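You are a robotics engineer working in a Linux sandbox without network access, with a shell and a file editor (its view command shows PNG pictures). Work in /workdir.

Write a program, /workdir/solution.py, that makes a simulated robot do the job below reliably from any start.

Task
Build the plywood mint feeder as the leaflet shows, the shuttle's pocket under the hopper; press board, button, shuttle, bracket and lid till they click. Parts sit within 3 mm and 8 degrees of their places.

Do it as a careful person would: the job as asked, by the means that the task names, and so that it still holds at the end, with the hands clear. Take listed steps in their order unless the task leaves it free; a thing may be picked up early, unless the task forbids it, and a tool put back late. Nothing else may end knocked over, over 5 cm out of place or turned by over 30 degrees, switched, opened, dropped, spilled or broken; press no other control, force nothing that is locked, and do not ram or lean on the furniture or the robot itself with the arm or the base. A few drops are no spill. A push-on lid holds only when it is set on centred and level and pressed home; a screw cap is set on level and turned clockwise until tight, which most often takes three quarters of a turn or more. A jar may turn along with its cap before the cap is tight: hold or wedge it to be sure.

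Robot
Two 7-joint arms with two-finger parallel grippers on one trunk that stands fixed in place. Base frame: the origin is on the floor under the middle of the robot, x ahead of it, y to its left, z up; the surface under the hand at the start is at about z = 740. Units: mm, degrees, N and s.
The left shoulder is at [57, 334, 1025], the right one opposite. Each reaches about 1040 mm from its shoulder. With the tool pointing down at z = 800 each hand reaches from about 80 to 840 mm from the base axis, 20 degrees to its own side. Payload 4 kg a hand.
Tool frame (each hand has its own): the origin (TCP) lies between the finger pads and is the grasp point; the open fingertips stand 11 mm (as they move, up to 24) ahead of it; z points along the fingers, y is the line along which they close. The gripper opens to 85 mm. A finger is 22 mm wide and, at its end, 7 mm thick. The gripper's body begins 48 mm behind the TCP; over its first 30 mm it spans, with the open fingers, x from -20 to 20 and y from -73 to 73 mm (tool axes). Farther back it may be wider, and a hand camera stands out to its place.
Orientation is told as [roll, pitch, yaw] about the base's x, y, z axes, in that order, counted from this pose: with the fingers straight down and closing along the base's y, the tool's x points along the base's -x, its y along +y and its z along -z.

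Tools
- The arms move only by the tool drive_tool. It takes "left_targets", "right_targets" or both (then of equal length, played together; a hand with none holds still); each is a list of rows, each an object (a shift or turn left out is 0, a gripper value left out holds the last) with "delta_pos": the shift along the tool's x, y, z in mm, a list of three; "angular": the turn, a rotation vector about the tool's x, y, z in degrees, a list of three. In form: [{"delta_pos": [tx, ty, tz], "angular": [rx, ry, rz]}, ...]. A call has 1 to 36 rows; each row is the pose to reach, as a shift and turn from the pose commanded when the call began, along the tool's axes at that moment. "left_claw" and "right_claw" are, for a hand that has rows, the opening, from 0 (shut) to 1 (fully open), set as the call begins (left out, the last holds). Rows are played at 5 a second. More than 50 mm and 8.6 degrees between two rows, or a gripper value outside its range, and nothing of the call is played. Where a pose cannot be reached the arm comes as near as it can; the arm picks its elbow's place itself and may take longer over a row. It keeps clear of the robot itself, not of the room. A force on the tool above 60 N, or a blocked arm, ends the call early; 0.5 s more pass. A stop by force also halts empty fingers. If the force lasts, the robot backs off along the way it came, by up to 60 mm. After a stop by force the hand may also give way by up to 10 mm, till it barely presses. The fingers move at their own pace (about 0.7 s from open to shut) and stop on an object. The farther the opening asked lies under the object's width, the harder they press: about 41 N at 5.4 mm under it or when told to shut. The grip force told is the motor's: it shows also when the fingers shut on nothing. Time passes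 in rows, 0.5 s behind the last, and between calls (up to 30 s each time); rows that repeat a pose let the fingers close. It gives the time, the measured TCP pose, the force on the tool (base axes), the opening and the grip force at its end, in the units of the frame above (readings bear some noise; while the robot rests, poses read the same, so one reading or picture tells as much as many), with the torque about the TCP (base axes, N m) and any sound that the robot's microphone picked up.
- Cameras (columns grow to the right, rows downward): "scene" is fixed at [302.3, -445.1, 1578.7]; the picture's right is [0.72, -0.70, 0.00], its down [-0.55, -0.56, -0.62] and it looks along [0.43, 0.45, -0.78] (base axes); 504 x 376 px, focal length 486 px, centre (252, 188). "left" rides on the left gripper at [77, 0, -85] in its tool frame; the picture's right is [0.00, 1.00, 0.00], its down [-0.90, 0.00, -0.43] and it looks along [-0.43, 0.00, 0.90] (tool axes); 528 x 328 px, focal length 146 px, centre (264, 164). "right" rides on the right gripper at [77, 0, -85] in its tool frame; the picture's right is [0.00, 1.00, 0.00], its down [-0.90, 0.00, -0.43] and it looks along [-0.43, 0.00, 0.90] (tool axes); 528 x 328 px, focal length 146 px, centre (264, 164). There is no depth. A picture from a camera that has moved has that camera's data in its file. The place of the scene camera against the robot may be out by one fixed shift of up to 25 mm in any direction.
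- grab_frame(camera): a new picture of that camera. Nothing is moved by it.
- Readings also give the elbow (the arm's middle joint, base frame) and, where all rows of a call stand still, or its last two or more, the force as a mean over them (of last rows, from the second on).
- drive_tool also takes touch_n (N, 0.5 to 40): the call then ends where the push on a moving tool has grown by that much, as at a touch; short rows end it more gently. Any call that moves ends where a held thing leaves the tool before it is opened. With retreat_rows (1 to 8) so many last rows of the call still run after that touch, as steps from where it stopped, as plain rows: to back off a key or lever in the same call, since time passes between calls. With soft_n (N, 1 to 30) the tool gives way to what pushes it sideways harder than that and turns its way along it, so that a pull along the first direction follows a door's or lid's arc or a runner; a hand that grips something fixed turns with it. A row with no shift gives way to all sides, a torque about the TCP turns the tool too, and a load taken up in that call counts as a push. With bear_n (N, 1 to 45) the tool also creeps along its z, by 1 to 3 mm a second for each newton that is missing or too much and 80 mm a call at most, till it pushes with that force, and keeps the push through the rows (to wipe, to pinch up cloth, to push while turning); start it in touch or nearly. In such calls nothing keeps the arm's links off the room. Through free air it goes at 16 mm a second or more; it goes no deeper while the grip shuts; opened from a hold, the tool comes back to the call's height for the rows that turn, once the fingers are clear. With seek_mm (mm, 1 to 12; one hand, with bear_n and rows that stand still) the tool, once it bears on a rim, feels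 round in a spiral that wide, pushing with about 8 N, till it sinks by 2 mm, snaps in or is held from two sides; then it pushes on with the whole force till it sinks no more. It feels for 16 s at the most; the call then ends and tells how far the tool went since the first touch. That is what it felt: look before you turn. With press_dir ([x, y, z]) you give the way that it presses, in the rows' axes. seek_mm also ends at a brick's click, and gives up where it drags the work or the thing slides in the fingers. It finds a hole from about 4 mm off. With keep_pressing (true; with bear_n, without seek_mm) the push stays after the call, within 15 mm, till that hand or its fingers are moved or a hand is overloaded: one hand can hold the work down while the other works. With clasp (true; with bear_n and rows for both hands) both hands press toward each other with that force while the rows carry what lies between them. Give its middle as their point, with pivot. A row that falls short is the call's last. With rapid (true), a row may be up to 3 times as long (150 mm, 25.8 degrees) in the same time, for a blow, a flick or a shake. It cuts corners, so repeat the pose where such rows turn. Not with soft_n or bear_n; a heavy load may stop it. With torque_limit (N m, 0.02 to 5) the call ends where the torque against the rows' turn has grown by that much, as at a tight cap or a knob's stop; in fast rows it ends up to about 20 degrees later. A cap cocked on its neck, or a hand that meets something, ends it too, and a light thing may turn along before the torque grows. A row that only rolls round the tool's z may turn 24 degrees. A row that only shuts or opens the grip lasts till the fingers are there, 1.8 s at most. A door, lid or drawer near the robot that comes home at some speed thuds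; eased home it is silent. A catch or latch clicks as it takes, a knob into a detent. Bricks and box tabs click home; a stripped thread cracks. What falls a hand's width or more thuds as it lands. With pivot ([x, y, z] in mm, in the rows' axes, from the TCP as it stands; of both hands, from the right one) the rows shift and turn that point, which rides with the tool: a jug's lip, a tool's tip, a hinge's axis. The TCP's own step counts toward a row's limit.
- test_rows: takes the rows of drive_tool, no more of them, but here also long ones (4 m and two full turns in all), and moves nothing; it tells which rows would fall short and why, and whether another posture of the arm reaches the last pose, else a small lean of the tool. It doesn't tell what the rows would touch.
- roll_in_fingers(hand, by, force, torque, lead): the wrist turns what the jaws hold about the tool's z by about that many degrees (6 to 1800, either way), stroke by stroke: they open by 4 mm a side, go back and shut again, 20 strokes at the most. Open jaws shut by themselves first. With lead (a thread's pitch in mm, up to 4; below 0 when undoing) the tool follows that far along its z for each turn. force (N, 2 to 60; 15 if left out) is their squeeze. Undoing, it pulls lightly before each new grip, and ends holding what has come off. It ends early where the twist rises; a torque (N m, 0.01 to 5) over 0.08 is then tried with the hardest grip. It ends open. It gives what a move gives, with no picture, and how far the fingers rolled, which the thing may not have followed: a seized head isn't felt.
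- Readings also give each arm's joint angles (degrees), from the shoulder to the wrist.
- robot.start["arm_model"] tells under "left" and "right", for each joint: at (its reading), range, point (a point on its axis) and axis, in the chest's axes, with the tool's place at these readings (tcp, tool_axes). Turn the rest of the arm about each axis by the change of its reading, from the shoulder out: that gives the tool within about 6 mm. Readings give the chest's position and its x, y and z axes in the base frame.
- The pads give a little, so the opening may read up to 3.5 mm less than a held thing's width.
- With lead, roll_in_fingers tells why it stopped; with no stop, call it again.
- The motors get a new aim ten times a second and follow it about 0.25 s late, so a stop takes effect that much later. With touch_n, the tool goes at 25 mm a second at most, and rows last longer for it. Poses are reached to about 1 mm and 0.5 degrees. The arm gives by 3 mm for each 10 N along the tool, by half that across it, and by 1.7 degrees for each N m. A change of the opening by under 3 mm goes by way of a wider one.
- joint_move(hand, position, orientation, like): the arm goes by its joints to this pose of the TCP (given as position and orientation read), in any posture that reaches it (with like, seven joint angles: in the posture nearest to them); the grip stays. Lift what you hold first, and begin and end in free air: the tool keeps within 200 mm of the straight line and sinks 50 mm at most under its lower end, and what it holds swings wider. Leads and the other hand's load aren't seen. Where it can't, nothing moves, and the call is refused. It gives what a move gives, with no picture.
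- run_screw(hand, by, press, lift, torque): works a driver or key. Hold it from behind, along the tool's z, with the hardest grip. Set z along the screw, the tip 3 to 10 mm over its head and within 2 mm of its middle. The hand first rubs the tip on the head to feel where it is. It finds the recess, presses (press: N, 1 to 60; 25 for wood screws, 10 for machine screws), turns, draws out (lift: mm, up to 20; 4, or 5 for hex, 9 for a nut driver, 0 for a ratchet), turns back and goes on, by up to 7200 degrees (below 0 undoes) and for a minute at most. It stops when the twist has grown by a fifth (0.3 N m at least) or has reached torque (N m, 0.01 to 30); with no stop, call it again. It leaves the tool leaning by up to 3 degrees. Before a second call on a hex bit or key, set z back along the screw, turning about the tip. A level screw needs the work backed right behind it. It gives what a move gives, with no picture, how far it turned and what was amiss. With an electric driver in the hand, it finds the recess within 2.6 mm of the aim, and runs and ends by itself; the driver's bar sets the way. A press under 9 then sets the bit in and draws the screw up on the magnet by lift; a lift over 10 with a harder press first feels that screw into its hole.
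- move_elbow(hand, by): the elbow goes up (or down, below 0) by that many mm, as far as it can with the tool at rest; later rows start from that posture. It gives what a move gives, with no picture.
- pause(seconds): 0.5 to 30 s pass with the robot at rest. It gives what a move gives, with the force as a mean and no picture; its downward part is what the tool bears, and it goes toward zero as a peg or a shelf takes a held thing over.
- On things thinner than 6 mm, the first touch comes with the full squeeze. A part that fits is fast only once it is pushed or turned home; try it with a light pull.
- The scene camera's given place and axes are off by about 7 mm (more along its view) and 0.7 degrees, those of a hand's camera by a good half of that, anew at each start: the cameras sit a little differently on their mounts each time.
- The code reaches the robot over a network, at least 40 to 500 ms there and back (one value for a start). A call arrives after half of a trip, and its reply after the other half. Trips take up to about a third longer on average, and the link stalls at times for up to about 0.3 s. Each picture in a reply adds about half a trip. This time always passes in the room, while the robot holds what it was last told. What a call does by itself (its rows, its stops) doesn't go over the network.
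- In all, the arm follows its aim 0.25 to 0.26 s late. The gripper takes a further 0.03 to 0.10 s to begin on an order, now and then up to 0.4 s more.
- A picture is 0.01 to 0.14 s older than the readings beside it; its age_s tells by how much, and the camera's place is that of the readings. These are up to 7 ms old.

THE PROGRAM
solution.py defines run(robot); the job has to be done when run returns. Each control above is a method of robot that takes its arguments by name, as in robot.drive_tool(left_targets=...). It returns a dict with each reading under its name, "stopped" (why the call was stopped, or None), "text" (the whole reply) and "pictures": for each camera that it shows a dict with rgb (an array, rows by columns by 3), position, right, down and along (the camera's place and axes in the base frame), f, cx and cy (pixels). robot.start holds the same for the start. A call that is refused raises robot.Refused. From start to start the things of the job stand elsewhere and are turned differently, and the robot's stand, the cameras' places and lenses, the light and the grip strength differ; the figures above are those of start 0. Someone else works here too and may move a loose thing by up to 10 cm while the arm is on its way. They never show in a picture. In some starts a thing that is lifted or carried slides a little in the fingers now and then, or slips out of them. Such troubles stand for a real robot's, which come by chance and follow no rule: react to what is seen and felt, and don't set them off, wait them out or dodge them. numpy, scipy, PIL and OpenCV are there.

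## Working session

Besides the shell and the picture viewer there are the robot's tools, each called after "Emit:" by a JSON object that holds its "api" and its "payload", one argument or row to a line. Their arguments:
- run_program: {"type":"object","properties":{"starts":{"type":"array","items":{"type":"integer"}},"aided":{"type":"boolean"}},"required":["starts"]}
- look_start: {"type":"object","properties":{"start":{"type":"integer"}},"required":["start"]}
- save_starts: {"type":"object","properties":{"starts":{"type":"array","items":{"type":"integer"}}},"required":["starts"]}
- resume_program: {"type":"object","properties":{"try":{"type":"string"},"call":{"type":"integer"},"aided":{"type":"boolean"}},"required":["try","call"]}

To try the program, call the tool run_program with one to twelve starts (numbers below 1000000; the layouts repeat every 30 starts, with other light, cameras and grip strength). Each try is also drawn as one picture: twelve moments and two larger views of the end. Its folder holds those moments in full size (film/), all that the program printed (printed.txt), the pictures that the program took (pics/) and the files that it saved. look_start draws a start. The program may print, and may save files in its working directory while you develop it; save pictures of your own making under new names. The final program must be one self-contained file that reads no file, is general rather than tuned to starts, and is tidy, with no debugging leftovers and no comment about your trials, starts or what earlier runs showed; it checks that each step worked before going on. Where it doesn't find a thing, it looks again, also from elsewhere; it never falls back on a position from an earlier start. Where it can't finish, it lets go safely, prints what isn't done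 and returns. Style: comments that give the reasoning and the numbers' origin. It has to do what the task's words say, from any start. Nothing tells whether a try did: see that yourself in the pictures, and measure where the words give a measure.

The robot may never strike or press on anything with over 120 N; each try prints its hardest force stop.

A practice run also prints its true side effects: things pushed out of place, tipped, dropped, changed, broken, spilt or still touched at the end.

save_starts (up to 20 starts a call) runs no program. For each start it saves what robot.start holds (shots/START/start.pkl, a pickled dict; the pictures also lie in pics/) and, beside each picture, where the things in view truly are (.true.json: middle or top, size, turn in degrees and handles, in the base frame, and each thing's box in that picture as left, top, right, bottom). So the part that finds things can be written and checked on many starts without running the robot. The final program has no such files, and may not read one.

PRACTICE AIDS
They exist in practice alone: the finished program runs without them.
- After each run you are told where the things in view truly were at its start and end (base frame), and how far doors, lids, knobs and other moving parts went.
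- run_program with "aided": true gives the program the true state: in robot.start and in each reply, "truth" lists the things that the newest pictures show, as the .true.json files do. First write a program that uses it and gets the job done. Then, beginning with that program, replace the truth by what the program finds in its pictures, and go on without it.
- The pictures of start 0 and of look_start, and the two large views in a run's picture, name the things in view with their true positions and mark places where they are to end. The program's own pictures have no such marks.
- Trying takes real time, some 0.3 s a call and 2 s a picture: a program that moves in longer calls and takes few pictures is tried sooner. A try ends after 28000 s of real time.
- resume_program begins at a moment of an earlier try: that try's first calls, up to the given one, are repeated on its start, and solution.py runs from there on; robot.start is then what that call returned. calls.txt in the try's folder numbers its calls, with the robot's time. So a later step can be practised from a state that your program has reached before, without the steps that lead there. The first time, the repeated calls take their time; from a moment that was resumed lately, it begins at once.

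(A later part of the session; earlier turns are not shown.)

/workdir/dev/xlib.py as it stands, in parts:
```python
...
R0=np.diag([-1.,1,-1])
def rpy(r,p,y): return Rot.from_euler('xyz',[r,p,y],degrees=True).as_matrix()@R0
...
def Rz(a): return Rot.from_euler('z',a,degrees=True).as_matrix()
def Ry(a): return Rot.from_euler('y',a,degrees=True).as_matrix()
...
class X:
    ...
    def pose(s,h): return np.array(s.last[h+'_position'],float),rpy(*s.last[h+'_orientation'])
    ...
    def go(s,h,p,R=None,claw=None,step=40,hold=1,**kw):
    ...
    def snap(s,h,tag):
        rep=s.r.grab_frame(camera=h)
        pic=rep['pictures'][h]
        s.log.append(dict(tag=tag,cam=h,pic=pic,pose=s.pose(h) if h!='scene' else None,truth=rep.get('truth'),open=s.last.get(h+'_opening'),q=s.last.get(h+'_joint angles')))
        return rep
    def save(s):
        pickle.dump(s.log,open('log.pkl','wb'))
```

View /workdir/pics/a.png

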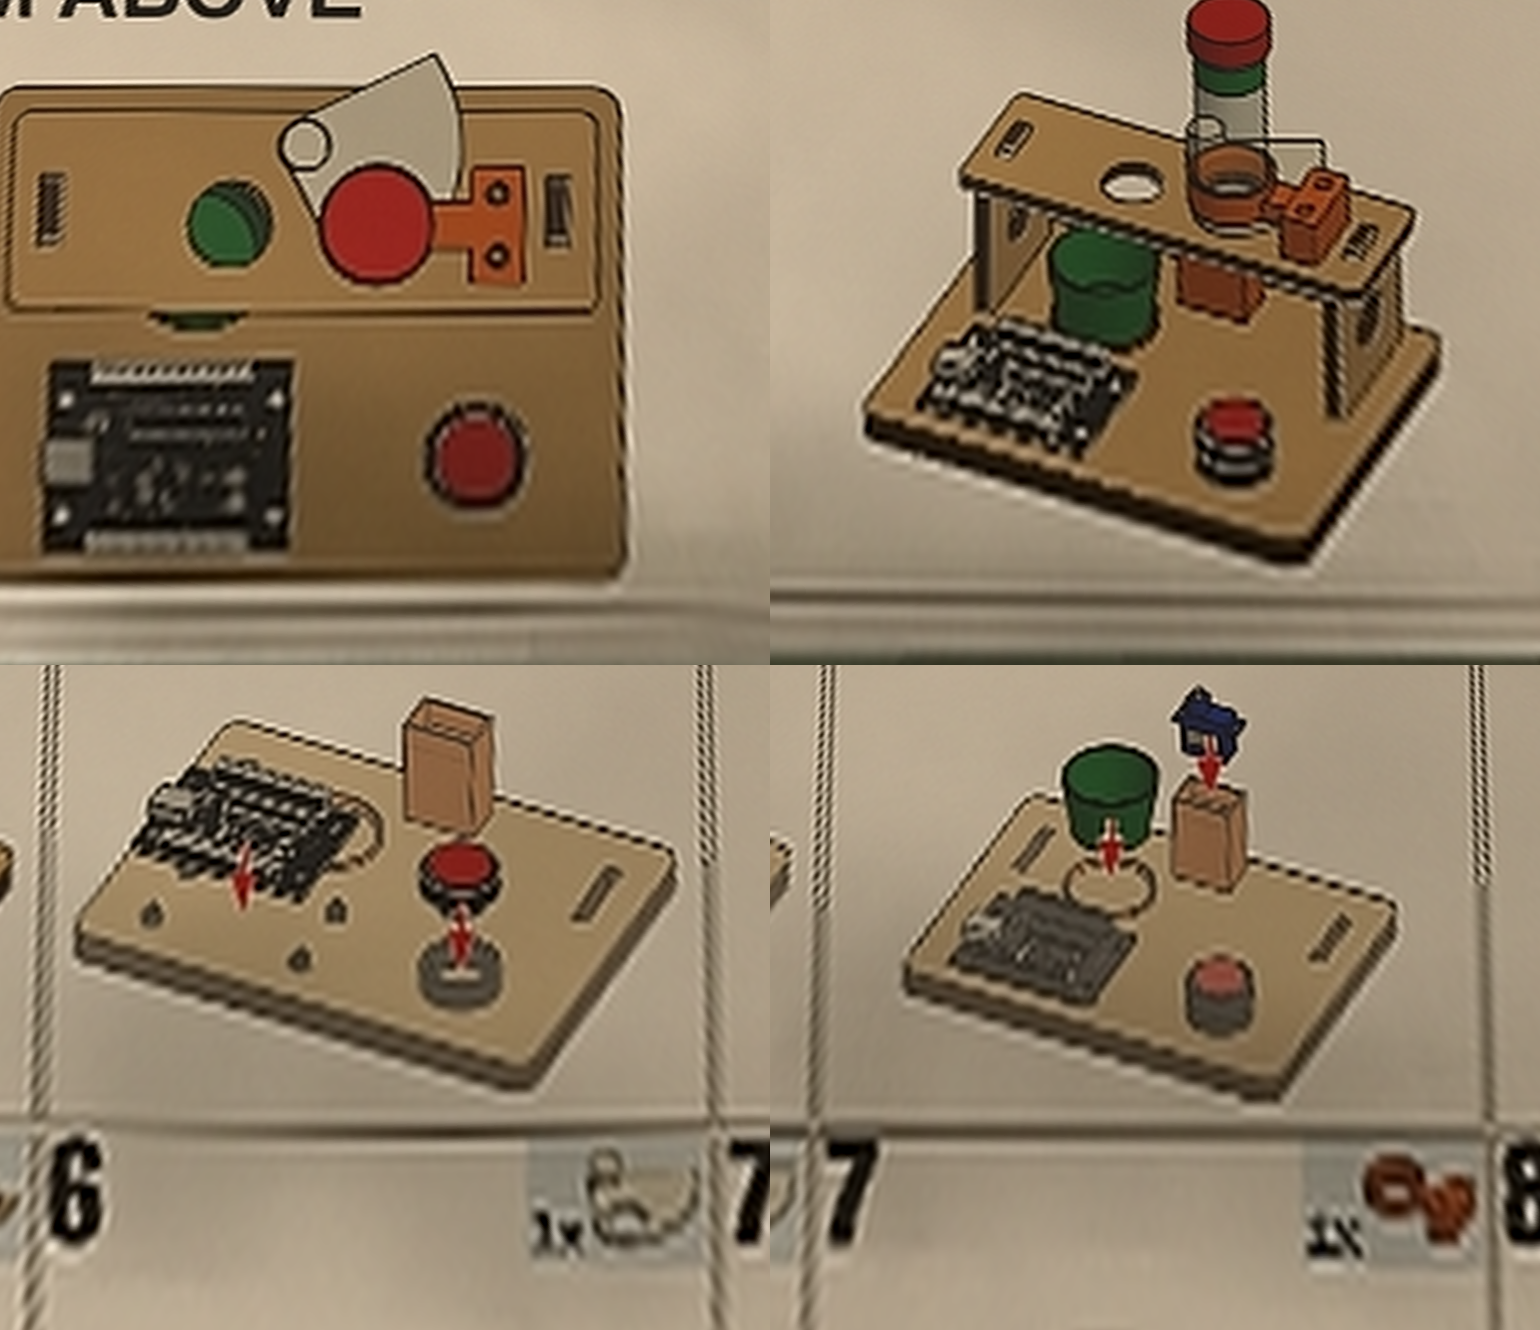

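View /workdir/pics/b.png

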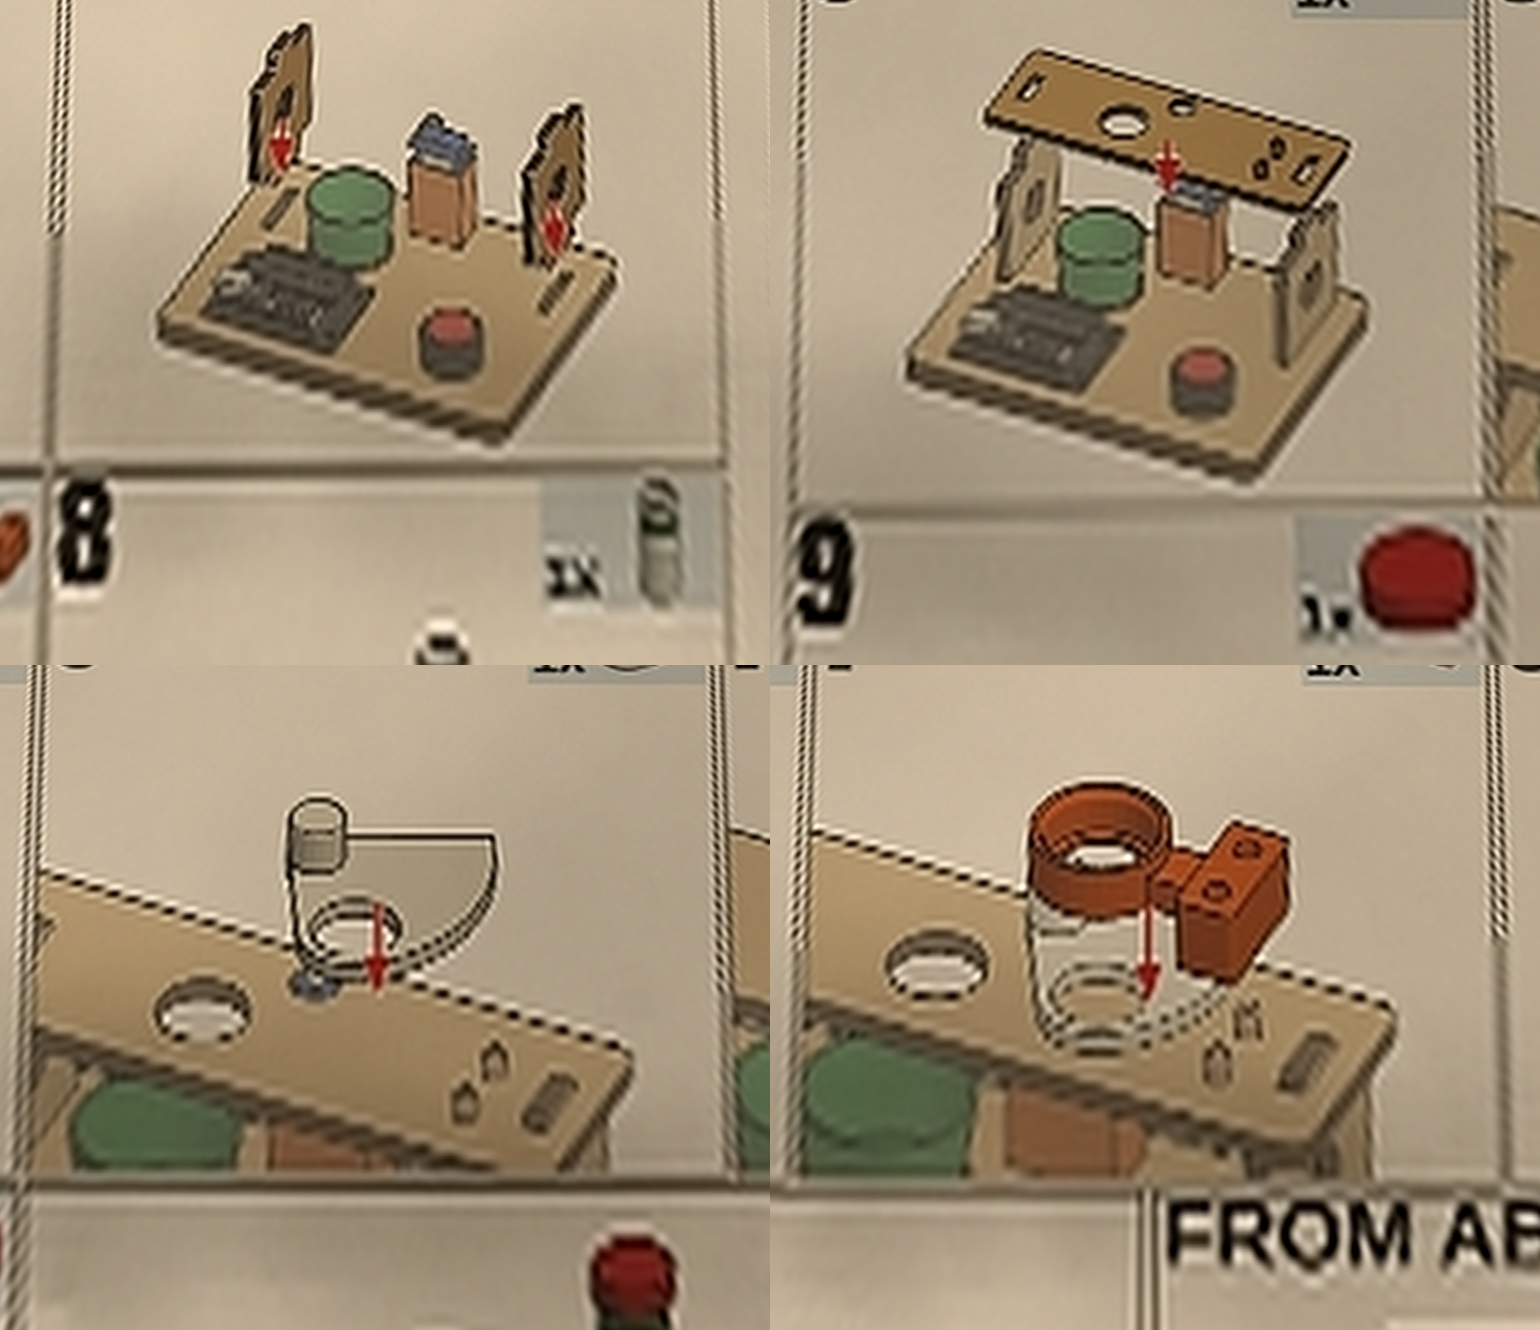

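```bash
cd /workdir; cut -c1-200 runs/005_start2/printed.txt | head -58
```

```text
[0. 0. 0.] 1 1 {} err [0.1 0.2 0.3] [0.0, 0.0, 0.0] 2.7
[0. 0. 0.] 1 1 {} err [0.1 0.2 0.2] [0.0, 0.0, 0.0] 3.7
[0. 0. 0.] 1 1 {} err [0.1 0.2 0.2] [0.0, 0.0, 0.0] 4.8
[0. 0. 0.] 1 1 {} err [0.1 0.2 0.2] [0.0, 0.0, 0.0] 5.8
[0. 0. 0.] 1 1 {} err [0.1 0.2 0.2] [0.0, 0.0, 0.0] 6.8
[0. 0. 0.] 1 1 {} err [0.1 0.2 0.2] [0.0, 0.0, 0.0] 7.8
[0. 0. 0.] 1 1 {} err [0.1 0.2 0.2] [0.0, 0.0, 0.0] 8.8
[0. 0. 0.] 1 1 {} err [0.1 0.2 0.2] [0.0, 0.0, 0.0] 9.8
[0. 0. 0.] 1 1 {} err [0.1 0.2 0.2] [0.0, 0.0, 0.0] 10.8
[0. 0. 0.] 1 1 {} err [0.1 0.2 0.2] [0.0, 0.0, 0.0] 11.8
[0. 0. 0.] 1 10 {} err [0.1 0.2 0.2] [0.0, 0.0, 0.0] 14.6
[0. 0. 0.] 1 10 {} err [0.1 0.2 0.2] [0.0, 0.0, 0.0] 17.4
[0. 0. 0.] 1 10 {} err [0.1 0.2 0.2] [0.0, 0.0, 0.0] 20.2
[0. 0. 0.] 1 10 {} err [0.1 0.2 0.2] [0.0, 0.0, 0.0] 23.0
[ 0.  0. -2.] 1 1 {} err [-0.8  0.5  1. ] [0.0, 0.0, 0.0] 24.0
[ 0.  0. -2.] 1 1 {} err [-1.1  0.5  2. ] [0.0, 0.0, 0.0] 25.1
[ 0.  0. -2.] 1 1 {} err [-0.8  0.4  2. ] [0.0, 0.0, 0.0] 26.1
[ 0.  0. -2.] 1 1 {} err [-1.   0.6  2.2] [0.0, 0.0, 0.0] 27.1
[ 0.  0. -2.] 1 1 {} err [-2.2  1.1  2.6] [0.0, 0.0, 0.0] 28.1
[  0.   0. -10.] 5 1 {} err [-3.3  0.6  3. ] [0.0, 0.0, 0.0] 29.9
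[ 0.  0. 10.] 5 1 {} err [-2.8  1.5  3.1] [0.0, 0.0, 0.0] 31.7
[  0.   0. -10.] 5 1 {} err [-1.8  1.4  2.6] [0.0, 0.0, 0.0] 33.5
[ 0.  0. 10.] 5 1 {} err [-1.6  0.9  2.4] [0.0, 0.0, 0.0] 35.4
[  0.   0. -10.] 5 1 {} err [-3.1  0.2  2.5] [0.0, 0.0, 0.0] 37.1
[ 0.  0. 10.] 5 1 {} err [-1.8  1.9  3.6] [0.0, 0.0, 0.0] 39.0
[  0.   0. -10.] 5 1 {} err [-3.   1.6  3.3] [0.0, 0.0, 0.0] 40.8
[ 0.  0. 10.] 5 1 {} err [-2.4  0.9  3.2] [0.0, 0.0, 0.0] 42.6
[  0.   0. -10.] 5 1 {} err [-2.9 -0.8  3.2] [0.0, 0.0, 0.0] 44.4
[ 0.  0. 10.] 5 1 {} err [-2.  -0.3  3.4] [0.0, 0.0, 0.0] 46.2
[  0.   0. -10.] 1 1 {'touch_n': 5} err [-2.9  0.   4.1] [0.0, 0.0, 0.0] 47.5
[ 0.  0. 10.] 1 1 {'touch_n': 5} err [-3.2  1.2  4.1] [0.0, 0.0, 0.0] 48.7
[  0.   0. -10.] 1 1 {'touch_n': 5} err [-3.4  0.9  3.8] [0.0, 0.0, 0.0] 49.9
[ 0.  0. 10.] 1 1 {'touch_n': 5} err [-3.2  1.2  3.5] [0.0, 0.0, 0.0] 51.1
[  0.   0. -10.] 1 1 {'touch_n': 5} err [-3.   0.6  3.1] [0.0, 0.0, 0.0] 52.3
[ 0.  0. 10.] 1 1 {'touch_n': 5} err [-2.1  1.3  3.6] [0.0, 0.0, 0.0] 53.5
[  0.   0. -40.] 1 1 {} err [-3.9  0.4  3. ] [0.0, 0.0, 0.0] 54.5
[ 0.  0. 40.] 1 1 {} err [-4.4  0.5  5.1] [0.0, -0.1, 0.0] 55.5
[  0.   0. -40.] 1 1 {} err [-3.   1.3  4.6] [0.0, 0.1, 0.0] 56.5
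[ 0.  0. 40.] 1 1 {} err [-2.7  3.8  5.2] [0.0, -0.1, 0.0] 57.6
[  0.   0. -40.] 1 1 {} err [-1.4  2.6  4.4] [0.0, 0.1, 0.0] 58.6
[ 0.  0. 40.] 1 1 {} err [-1.5  3.9  4.6] [0.0, -0.1, 0.0] 59.6
[  0.   0. -40.] 1 1 {} err [-2.5  2.3  5.3] [0.0, 0.0, 0.0] 60.6
[ 0.  0. 40.] 1 1 {} err [-0.6  1.4  3.3] [0.0, -0.1, 0.0] 61.6
[  0.   0. -40.] 10 1 {} err [-2.4  0.3  3.7] [0.0, 0.0, 0.0] 64.5
[ 0.  0. 40.] 10 1 {} err [-2.5  0.4  2.6] [0.0, 0.0, 0.0] 67.3
[  0.   0. -40.] 10 1 {} err [-3.3  1.2  3.4] [0.0, 0.0, 0.0] 70.1
[ 0.  0. 40.] 10 1 {} err [-2.8  0.1  4.3] [0.0, 0.0, 0.0] 72.9
[  0.   0. -40.] 10 1 {} err [-2.4  0.8  3.2] [0.0, 0.0, 0.0] 75.7
[ 0.  0. 40.] 10 1 {} err [-1.5  0.9  3.3] [0.0, 0.0, 0.0] 78.5
[  0.   0. -40.] 10 1 {} err [-3.2  1.3  5.1] [0.0, 0.0, 0.0] 81.3
[ 0.  0. 40.] 10 1 {} err [-3.   0.6  3.2] [0.0, 0.0, 0.0] 84.1
[ 0. 40.  0.] 1 1 {} err [-2.8 -0.2  3. ] [0.0, 0.0, 0.0] 85.2
[  0. -40.   0.] 1 1 {} err [-1.5 -1.5  0.8] [0.0, 0.0, 0.0] 86.2
[ 0. 40.  0.] 1 1 {} err [-1.2 -0.4  1.3] [0.0, 0.0, 0.0] 87.2
[  0. -40.   0.] 1 1 {} err [-1.3  0.2  3.5] [0.0, 0.0, 0.0] 88.2
[ 0. 40.  0.] 1 1 {} err [-2.  -1.6  3.3] [0.0, 0.0, 0.0] 89.3
[  0. -40.   0.] 1 1 {} err [-2.5 -2.7  2.3] [0.0, 0.0, 0.0] 90.3
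[ 0. 40.  0.] 1 1 {} err [-1.6 -1.   3.1] [0.0, 0.1, 0.0] 91.4
```

```bash
cd /workdir; cat > dev/e4.py <<'E'
def run(robot):
    x=X(robot)
    T={}
    for t in robot.start['truth']: T.setdefault(t['name'],t)
    x.go('left',[400,450,1050])
    def orbit(h,name,c,top,yaws,tilts=(0,28)):
        sg=-1 if h=='right' else 1
        c=np.array(c,float)
        x.go(h,[*x.pose(h)[0][:2],900])
        x.go(h,[c[0],c[1],900],rpy(0,0,yaws[0]*sg))
        for yw in yaws:
            for tl in tilts:
                R=Rz(yw*sg)@Ry(-tl)@R0
                f=Rz(yw*sg)@np.array([1,0,0])
                p=c+f*(45 if tl==0 else 62); p[2]=max(top+(16 if tl==0 else 8),765)
                if tl>0: p[2]=max(p[2],top+0)
                x.go(h,[p[0],p[1],max(p[2],860)],R)
                ok=np.linalg.norm(x.pose(h)[0][:2]-p[:2])<8
                if ok:
                    x.go(h,p,R,hold=2,touch_n=4)
                    x.snap(h,f'{name}_{yw}_{tl}')
                    x.go(h,[p[0],p[1],max(p[2],860)],R)
                else: print('skip',name,yw,tl)
    Y=[0,60,120,180,240,290]
    k=0
    for h,names in (('right',['feed button','mint shuttle','hopper lid','hopper bracket','feeder deck']),('left',['micro servo','feeder controller board','catch cup','feeder wall','hopper tube'])):
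        for n in names:
            t=T[n]
            yy=Y if k%2==0 else Y[::-1]
            if n in('feed button','hopper lid','catch cup','hopper tube'): yy=[v for v in yy if v in (0,120,240)]
            top=t['foot_top_z'][1]
            if n in ('catch cup',): top=800
            orbit(h,n,t['centre'],top,yy); k+=1
        if h=='right':
            orbit(h,'feeder base',T['feeder base']['centre'],825,Y[::-1],tilts=(0,))
            x.go('right',[400,-450,1050])
    x.save()
E
cat dev/xlib.py dev/e4.py > solution.py
```

```text
(no output)
```

Emit:
{"api": "run_program", "payload": {
  "starts": [2],
  "aided": true
}}

```text
start 2: the program ran to its end; ended at 758 s after 414 calls; force stops 0; side effects: none; picture: runs/006_start2/film.png
truly, at the start (base frame, mm): feeder base middle [625.0, 17.0, 769.0], turned -90.0 degrees; micro servo middle [476.0, 108.0, 757.0], turned 141.0 degrees; catch cup middle [452.0, 331.0, 755.0], turned -131.0 degrees; feeder wall middle [600.0, 345.0, 783.0], turned -90.0 degrees; feeder wall middle [600.0, 290.0, 783.0], turned -90.0 degrees; feeder deck middle [475.0, -288.0, 747.0], turned -160.0 degrees; hopper tube middle [685.0, 172.0, 782.0], turned 32.0 degrees; feeder controller board middle [463.0, 233.0, 745.0], turned -22.0 degrees; feed button middle [402.0, -112.0, 751.0], turned -168.0 degrees; mint shuttle middle [417.0, -20.0, 749.0], turned -16.0 degrees; hopper bracket middle [692.0, -308.0, 748.0], turned -62.0 degrees; hopper lid middle [655.0, -158.0, 746.0], turned 1.0 degrees; feeder leaflet middle [874.0, 87.0, 873.0], turned -82.0 degrees
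truly, at the end (base frame, mm): feeder base middle [625.0, 17.0, 769.0], turned -90.0 degrees; micro servo middle [476.0, 108.0, 757.0], turned 141.0 degrees; catch cup middle [452.0, 331.0, 755.0], turned -130.0 degrees; feeder wall middle [600.0, 345.0, 783.0], turned -90.0 degrees; feeder wall middle [600.0, 290.0, 783.0], turned -90.0 degrees; feeder deck middle [475.0, -288.0, 747.0], turned -160.0 degrees; hopper tube middle [685.0, 172.0, 782.0], turned 32.0 degrees; feeder controller board middle [463.0, 233.0, 745.0], turned -22.0 degrees; feed button middle [464.0, -161.0, 751.0], turned -171.0 degrees; mint shuttle middle [417.0, -20.0, 749.0], turned -16.0 degrees; hopper bracket middle [692.0, -308.0, 748.0], turned -62.0 degrees; hopper lid middle [655.0, -158.0, 746.0], turned 1.0 degrees; feeder leaflet middle [874.0, 87.0, 873.0], turned -82.0 degrees; yellow banana plug middle [442.0, -645.0, 746.0], turned -90.0 degrees
STOP stopped in row 3 (right hand): the force on the tool changed by as much as was asked; the commanded pose now lies on the row's line, as far along as the tool got
STOP stopped in row 5 (right hand): the force on the tool changed by as much as was asked; the commanded pose now lies on the row's line, as far along as the tool got
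skip micro servo 240 0
skip micro servo 240 28
skip micro servo 180 0
skip micro servo 180 28
skip micro servo 120 0
skip micro servo 120 28
STOP stopped in row 3 (left hand): the force on the tool changed by as much as was asked; the commanded pose now lies on the row's line, as far along as the tool got
STOP stopped in row 3 (left hand): the force on the tool changed by as much as was asked; the commanded pose now lies on the row's line, as far along as the tool got
```

```bash
cd /workdir; cat > dev/view.py <<'E'
import pickle, numpy as np, cv2, sys
def proj(P,X):
    X=np.asarray(X,float)-P['position']; z=X@P['along']
    return np.stack([X@P['right']/z*P['f']+P['cx'],X@P['down']/z*P['f']+P['cy']],-1)
def crop(P,c,half,s):
    u,v=proj(P,c); u=int(u);v=int(v)
    im=cv2.copyMakeBorder(P['rgb'][:,:,::-1],300,300,300,300,cv2.BORDER_CONSTANT)
    u=np.clip(u,-100,600);v=np.clip(v,-100,400)
    return cv2.resize(im[300+v-half:300+v+half,300+u-half:300+u+half],None,fx=s,fy=s,interpolation=cv2.INTER_CUBIC)
def grid(ims,n):
    ims=list(ims)
    while len(ims)%n: ims.append(ims[0]*0)
    return np.vstack([np.hstack(ims[i:i+n]) for i in range(0,len(ims),n)])
def label(im,t):
    im=np.ascontiguousarray(im); cv2.putText(im,t,(3,12),0,0.45,(0,255,255),1); return im
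E
python3 - <<'E'
exec(open('/workdir/dev/view.py').read())
L=pickle.load(open('runs/006_start2/log.pkl','rb'))
print([l['tag'] for l in L])
def mk(name,half,s,n,sel=None):
    ims=[]
    for l in L:
        if l['tag'].startswith(name):
            t=[t for t in l['truth'] if t['name']==name]
            if t: ims.append(label(crop(l['pic'],t[0]['centre'],half,s),l['tag']))
    return ims
cv2.imwrite('pics/a.png',grid(mk('mint shuttle',65,3,4),4))
cv2.imwrite('pics/b.png',grid(mk('hopper bracket',65,3,4),4))
cv2.imwrite('pics/c.png',grid(mk('feeder controller board',65,3,4),4))
cv2.imwrite('pics/d.png',grid(mk('micro servo',39,5,4)+mk('feed button',39,5,4),4))
cv2.imwrite('pics/e.png',grid(mk('catch cup',43,3,4)+mk('hopper lid',43,3,4)+mk('hopper tube',43,3,4),6))
E
```

```text
['feed button_0_0', 'feed button_0_28', 'feed button_120_0', 'feed button_120_28', 'feed button_240_0', 'feed button_240_28', 'mint shuttle_290_0', 'mint shuttle_290_28', 'mint shuttle_240_0', 'mint shuttle_240_28', 'mint shuttle_180_0', 'mint shuttle_180_28', 'mint shuttle_120_0', 'mint shuttle_120_28', 'mint shuttle_60_0', 'mint shuttle_60_28', 'mint shuttle_0_0', 'mint shuttle_0_28', 'hopper lid_0_0', 'hopper lid_0_28', 'hopper lid_120_0', 'hopper lid_120_28', 'hopper lid_240_0', 'hopper lid_240_28', 'hopper bracket_290_0', 'hopper bracket_290_28', 'hopper bracket_240_0', 'hopper bracket_240_28', 'hopper bracket_180_0', 'hopper bracket_180_28', 'hopper bracket_120_0', 'hopper bracket_120_28', 'hopper bracket_60_0', 'hopper bracket_60_28', 'hopper bracket_0_0', 'hopper bracket_0_28', 'feeder deck_0_0', 'feeder deck_0_28', 'feeder deck_60_0', 'feeder deck_60_28', 'feeder deck_120_0', 'feeder deck_120_28', 'feeder deck_180_0', 'feeder deck_180_28', 'feeder deck_240_0', 'feeder deck_240_28', 'feeder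 deck_290_0', 'feeder deck_290_28', 'feeder base_290_0', 'feeder base_240_0', 'feeder base_180_0', 'feeder base_120_0', 'feeder base_60_0', 'feeder base_0_0', 'micro servo_290_0', 'micro servo_290_28', 'micro servo_60_0', 'micro servo_60_28', 'micro servo_0_0', 'micro servo_0_28', 'feeder controller board_0_0', 'feeder controller board_0_28', 'feeder controller board_60_0', 'feeder controller board_60_28', 'feeder controller board_120_0', 'feeder controller board_120_28', 'feeder controller board_180_0', 'feeder controller board_180_28', 'feeder controller board_240_0', 'feeder controller board_240_28', 'feeder controller board_290_0', 'feeder controller board_290_28', 'catch cup_240_0', 'catch cup_240_28', 'catch cup_120_0', 'catch cup_120_28', 'catch cup_0_0', 'catch cup_0_28', 'feeder wall_0_0', 'feeder wall_0_28', 'feeder wall_60_0', 'feeder wall_60_28', 'feeder wall_120_0', 'feeder wall_120_28', 'feeder wall_180_0', 'feeder wall_180_28', 'feeder wall_240_0', 'feeder wall_240_28', 'feeder wall_290_0', 'feeder wall_290_28', 'hopper tube_240_0', 'hopper tube_240_28', 'hopper tube_120_0', 'hopper tube_120_28', 'hopper tube_0_0', 'hopper tube_0_28']
```

View /workdir/pics/a.png

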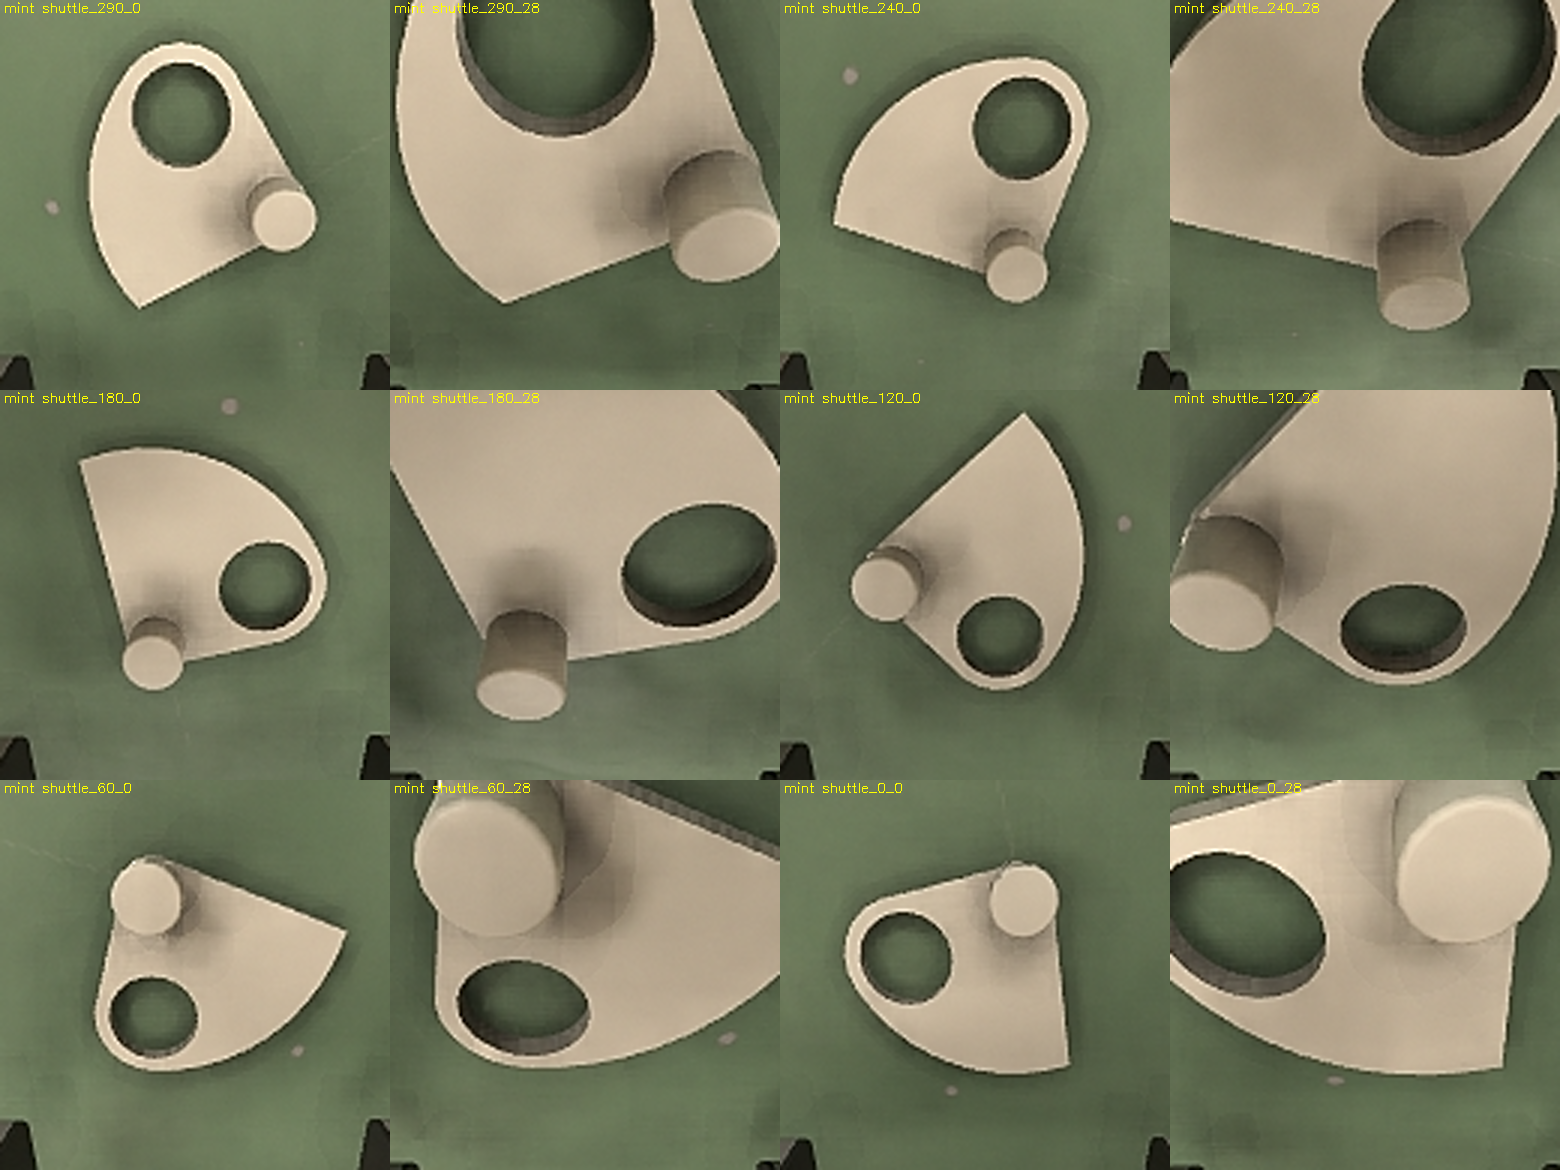

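View /workdir/pics/b.png

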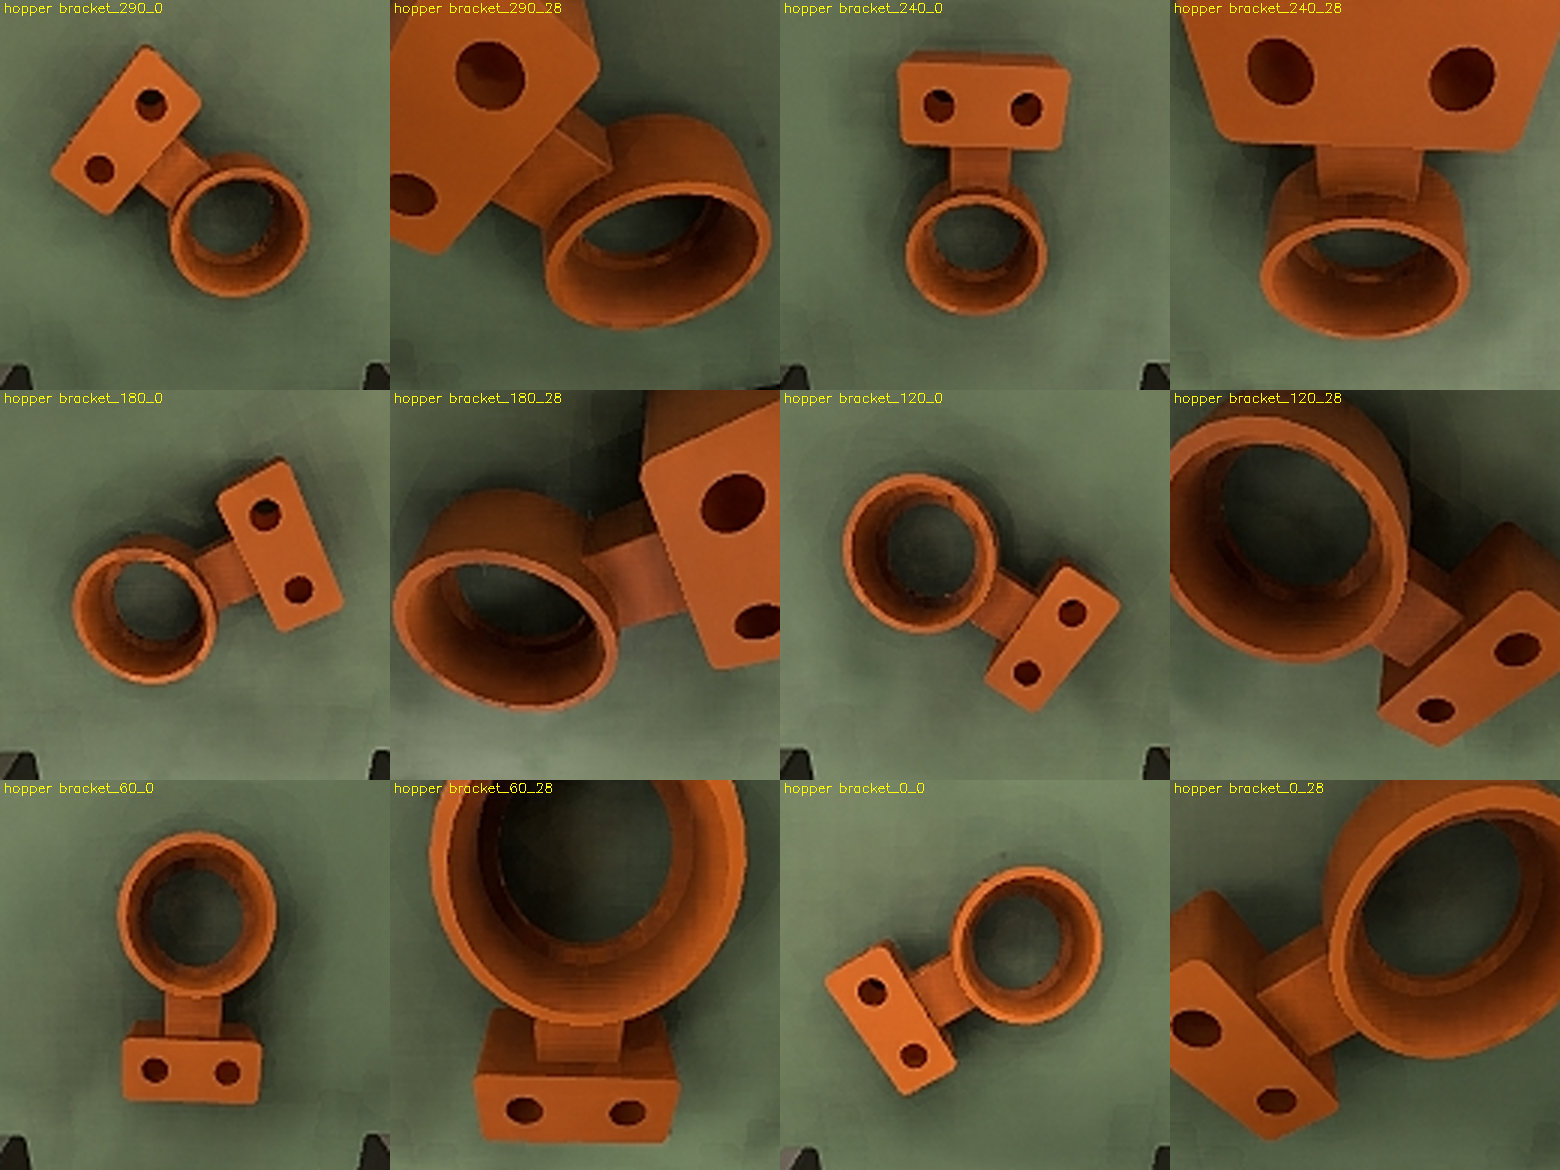

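View /workdir/pics/c.png

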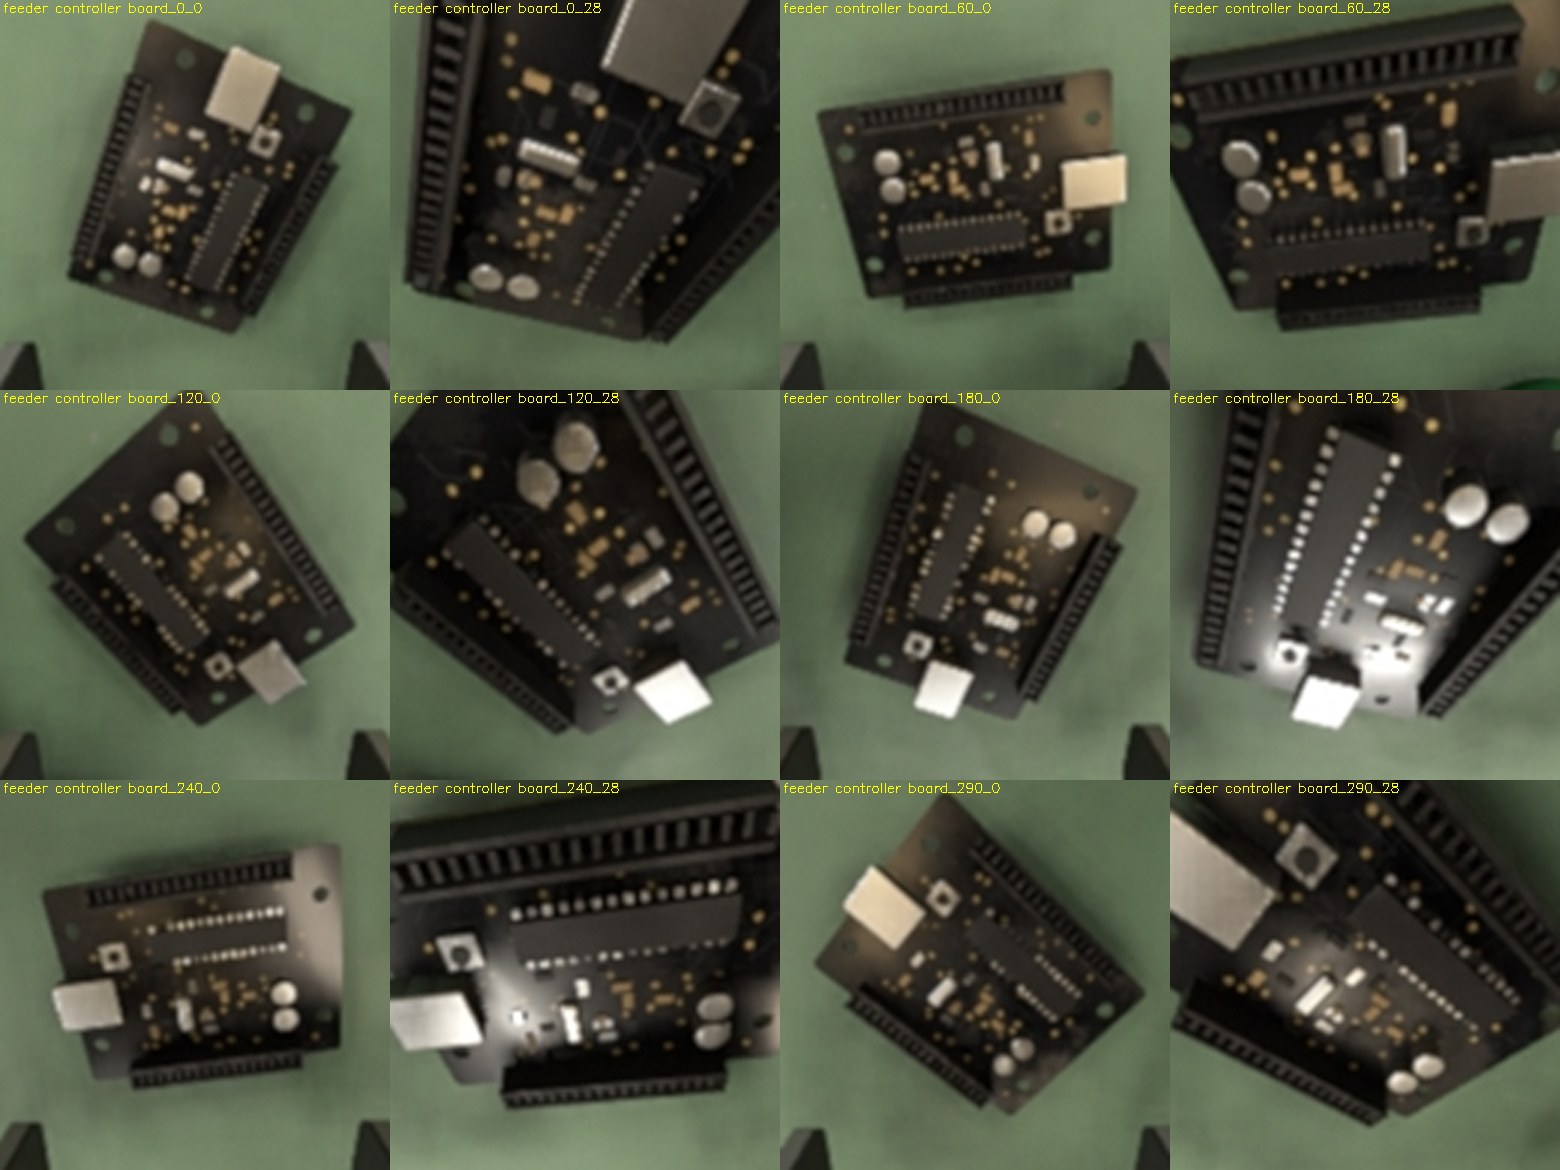

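View /workdir/pics/d.png

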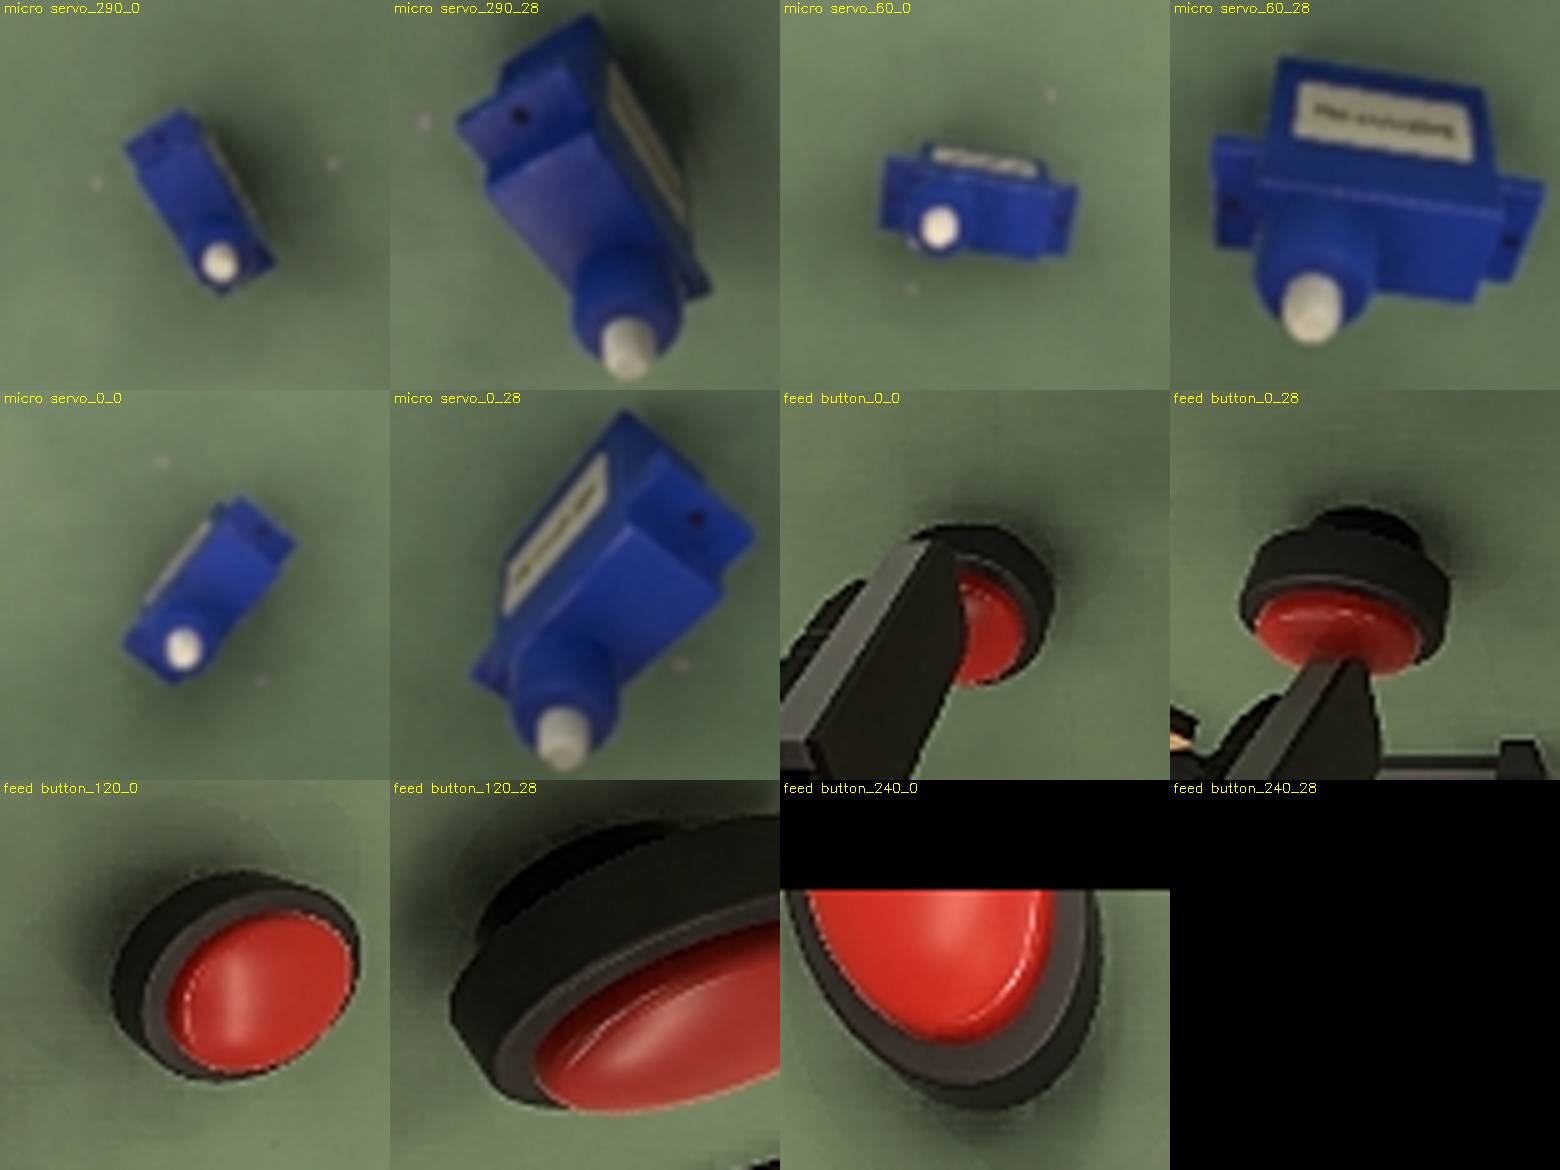

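```bash
cd /workdir; python3 - <<'E'
exec(open('/workdir/dev/view.py').read())
L=pickle.load(open('runs/006_start2/log.pkl','rb'))
def full(tags): return [label(l['pic']['rgb'][:,:,::-1].copy(),l['tag']) for l in L if any(l['tag'].startswith(t) for t in tags)]
cv2.imwrite('pics/a.png',grid(full(['feeder base','feeder deck_0','feeder deck_120','feeder deck_240']),3))
cv2.imwrite('pics/b.png',grid(full(['feeder wall_0','feeder wall_60','feeder wall_120','hopper tube']),3))
E
```

```text
(no output)
```

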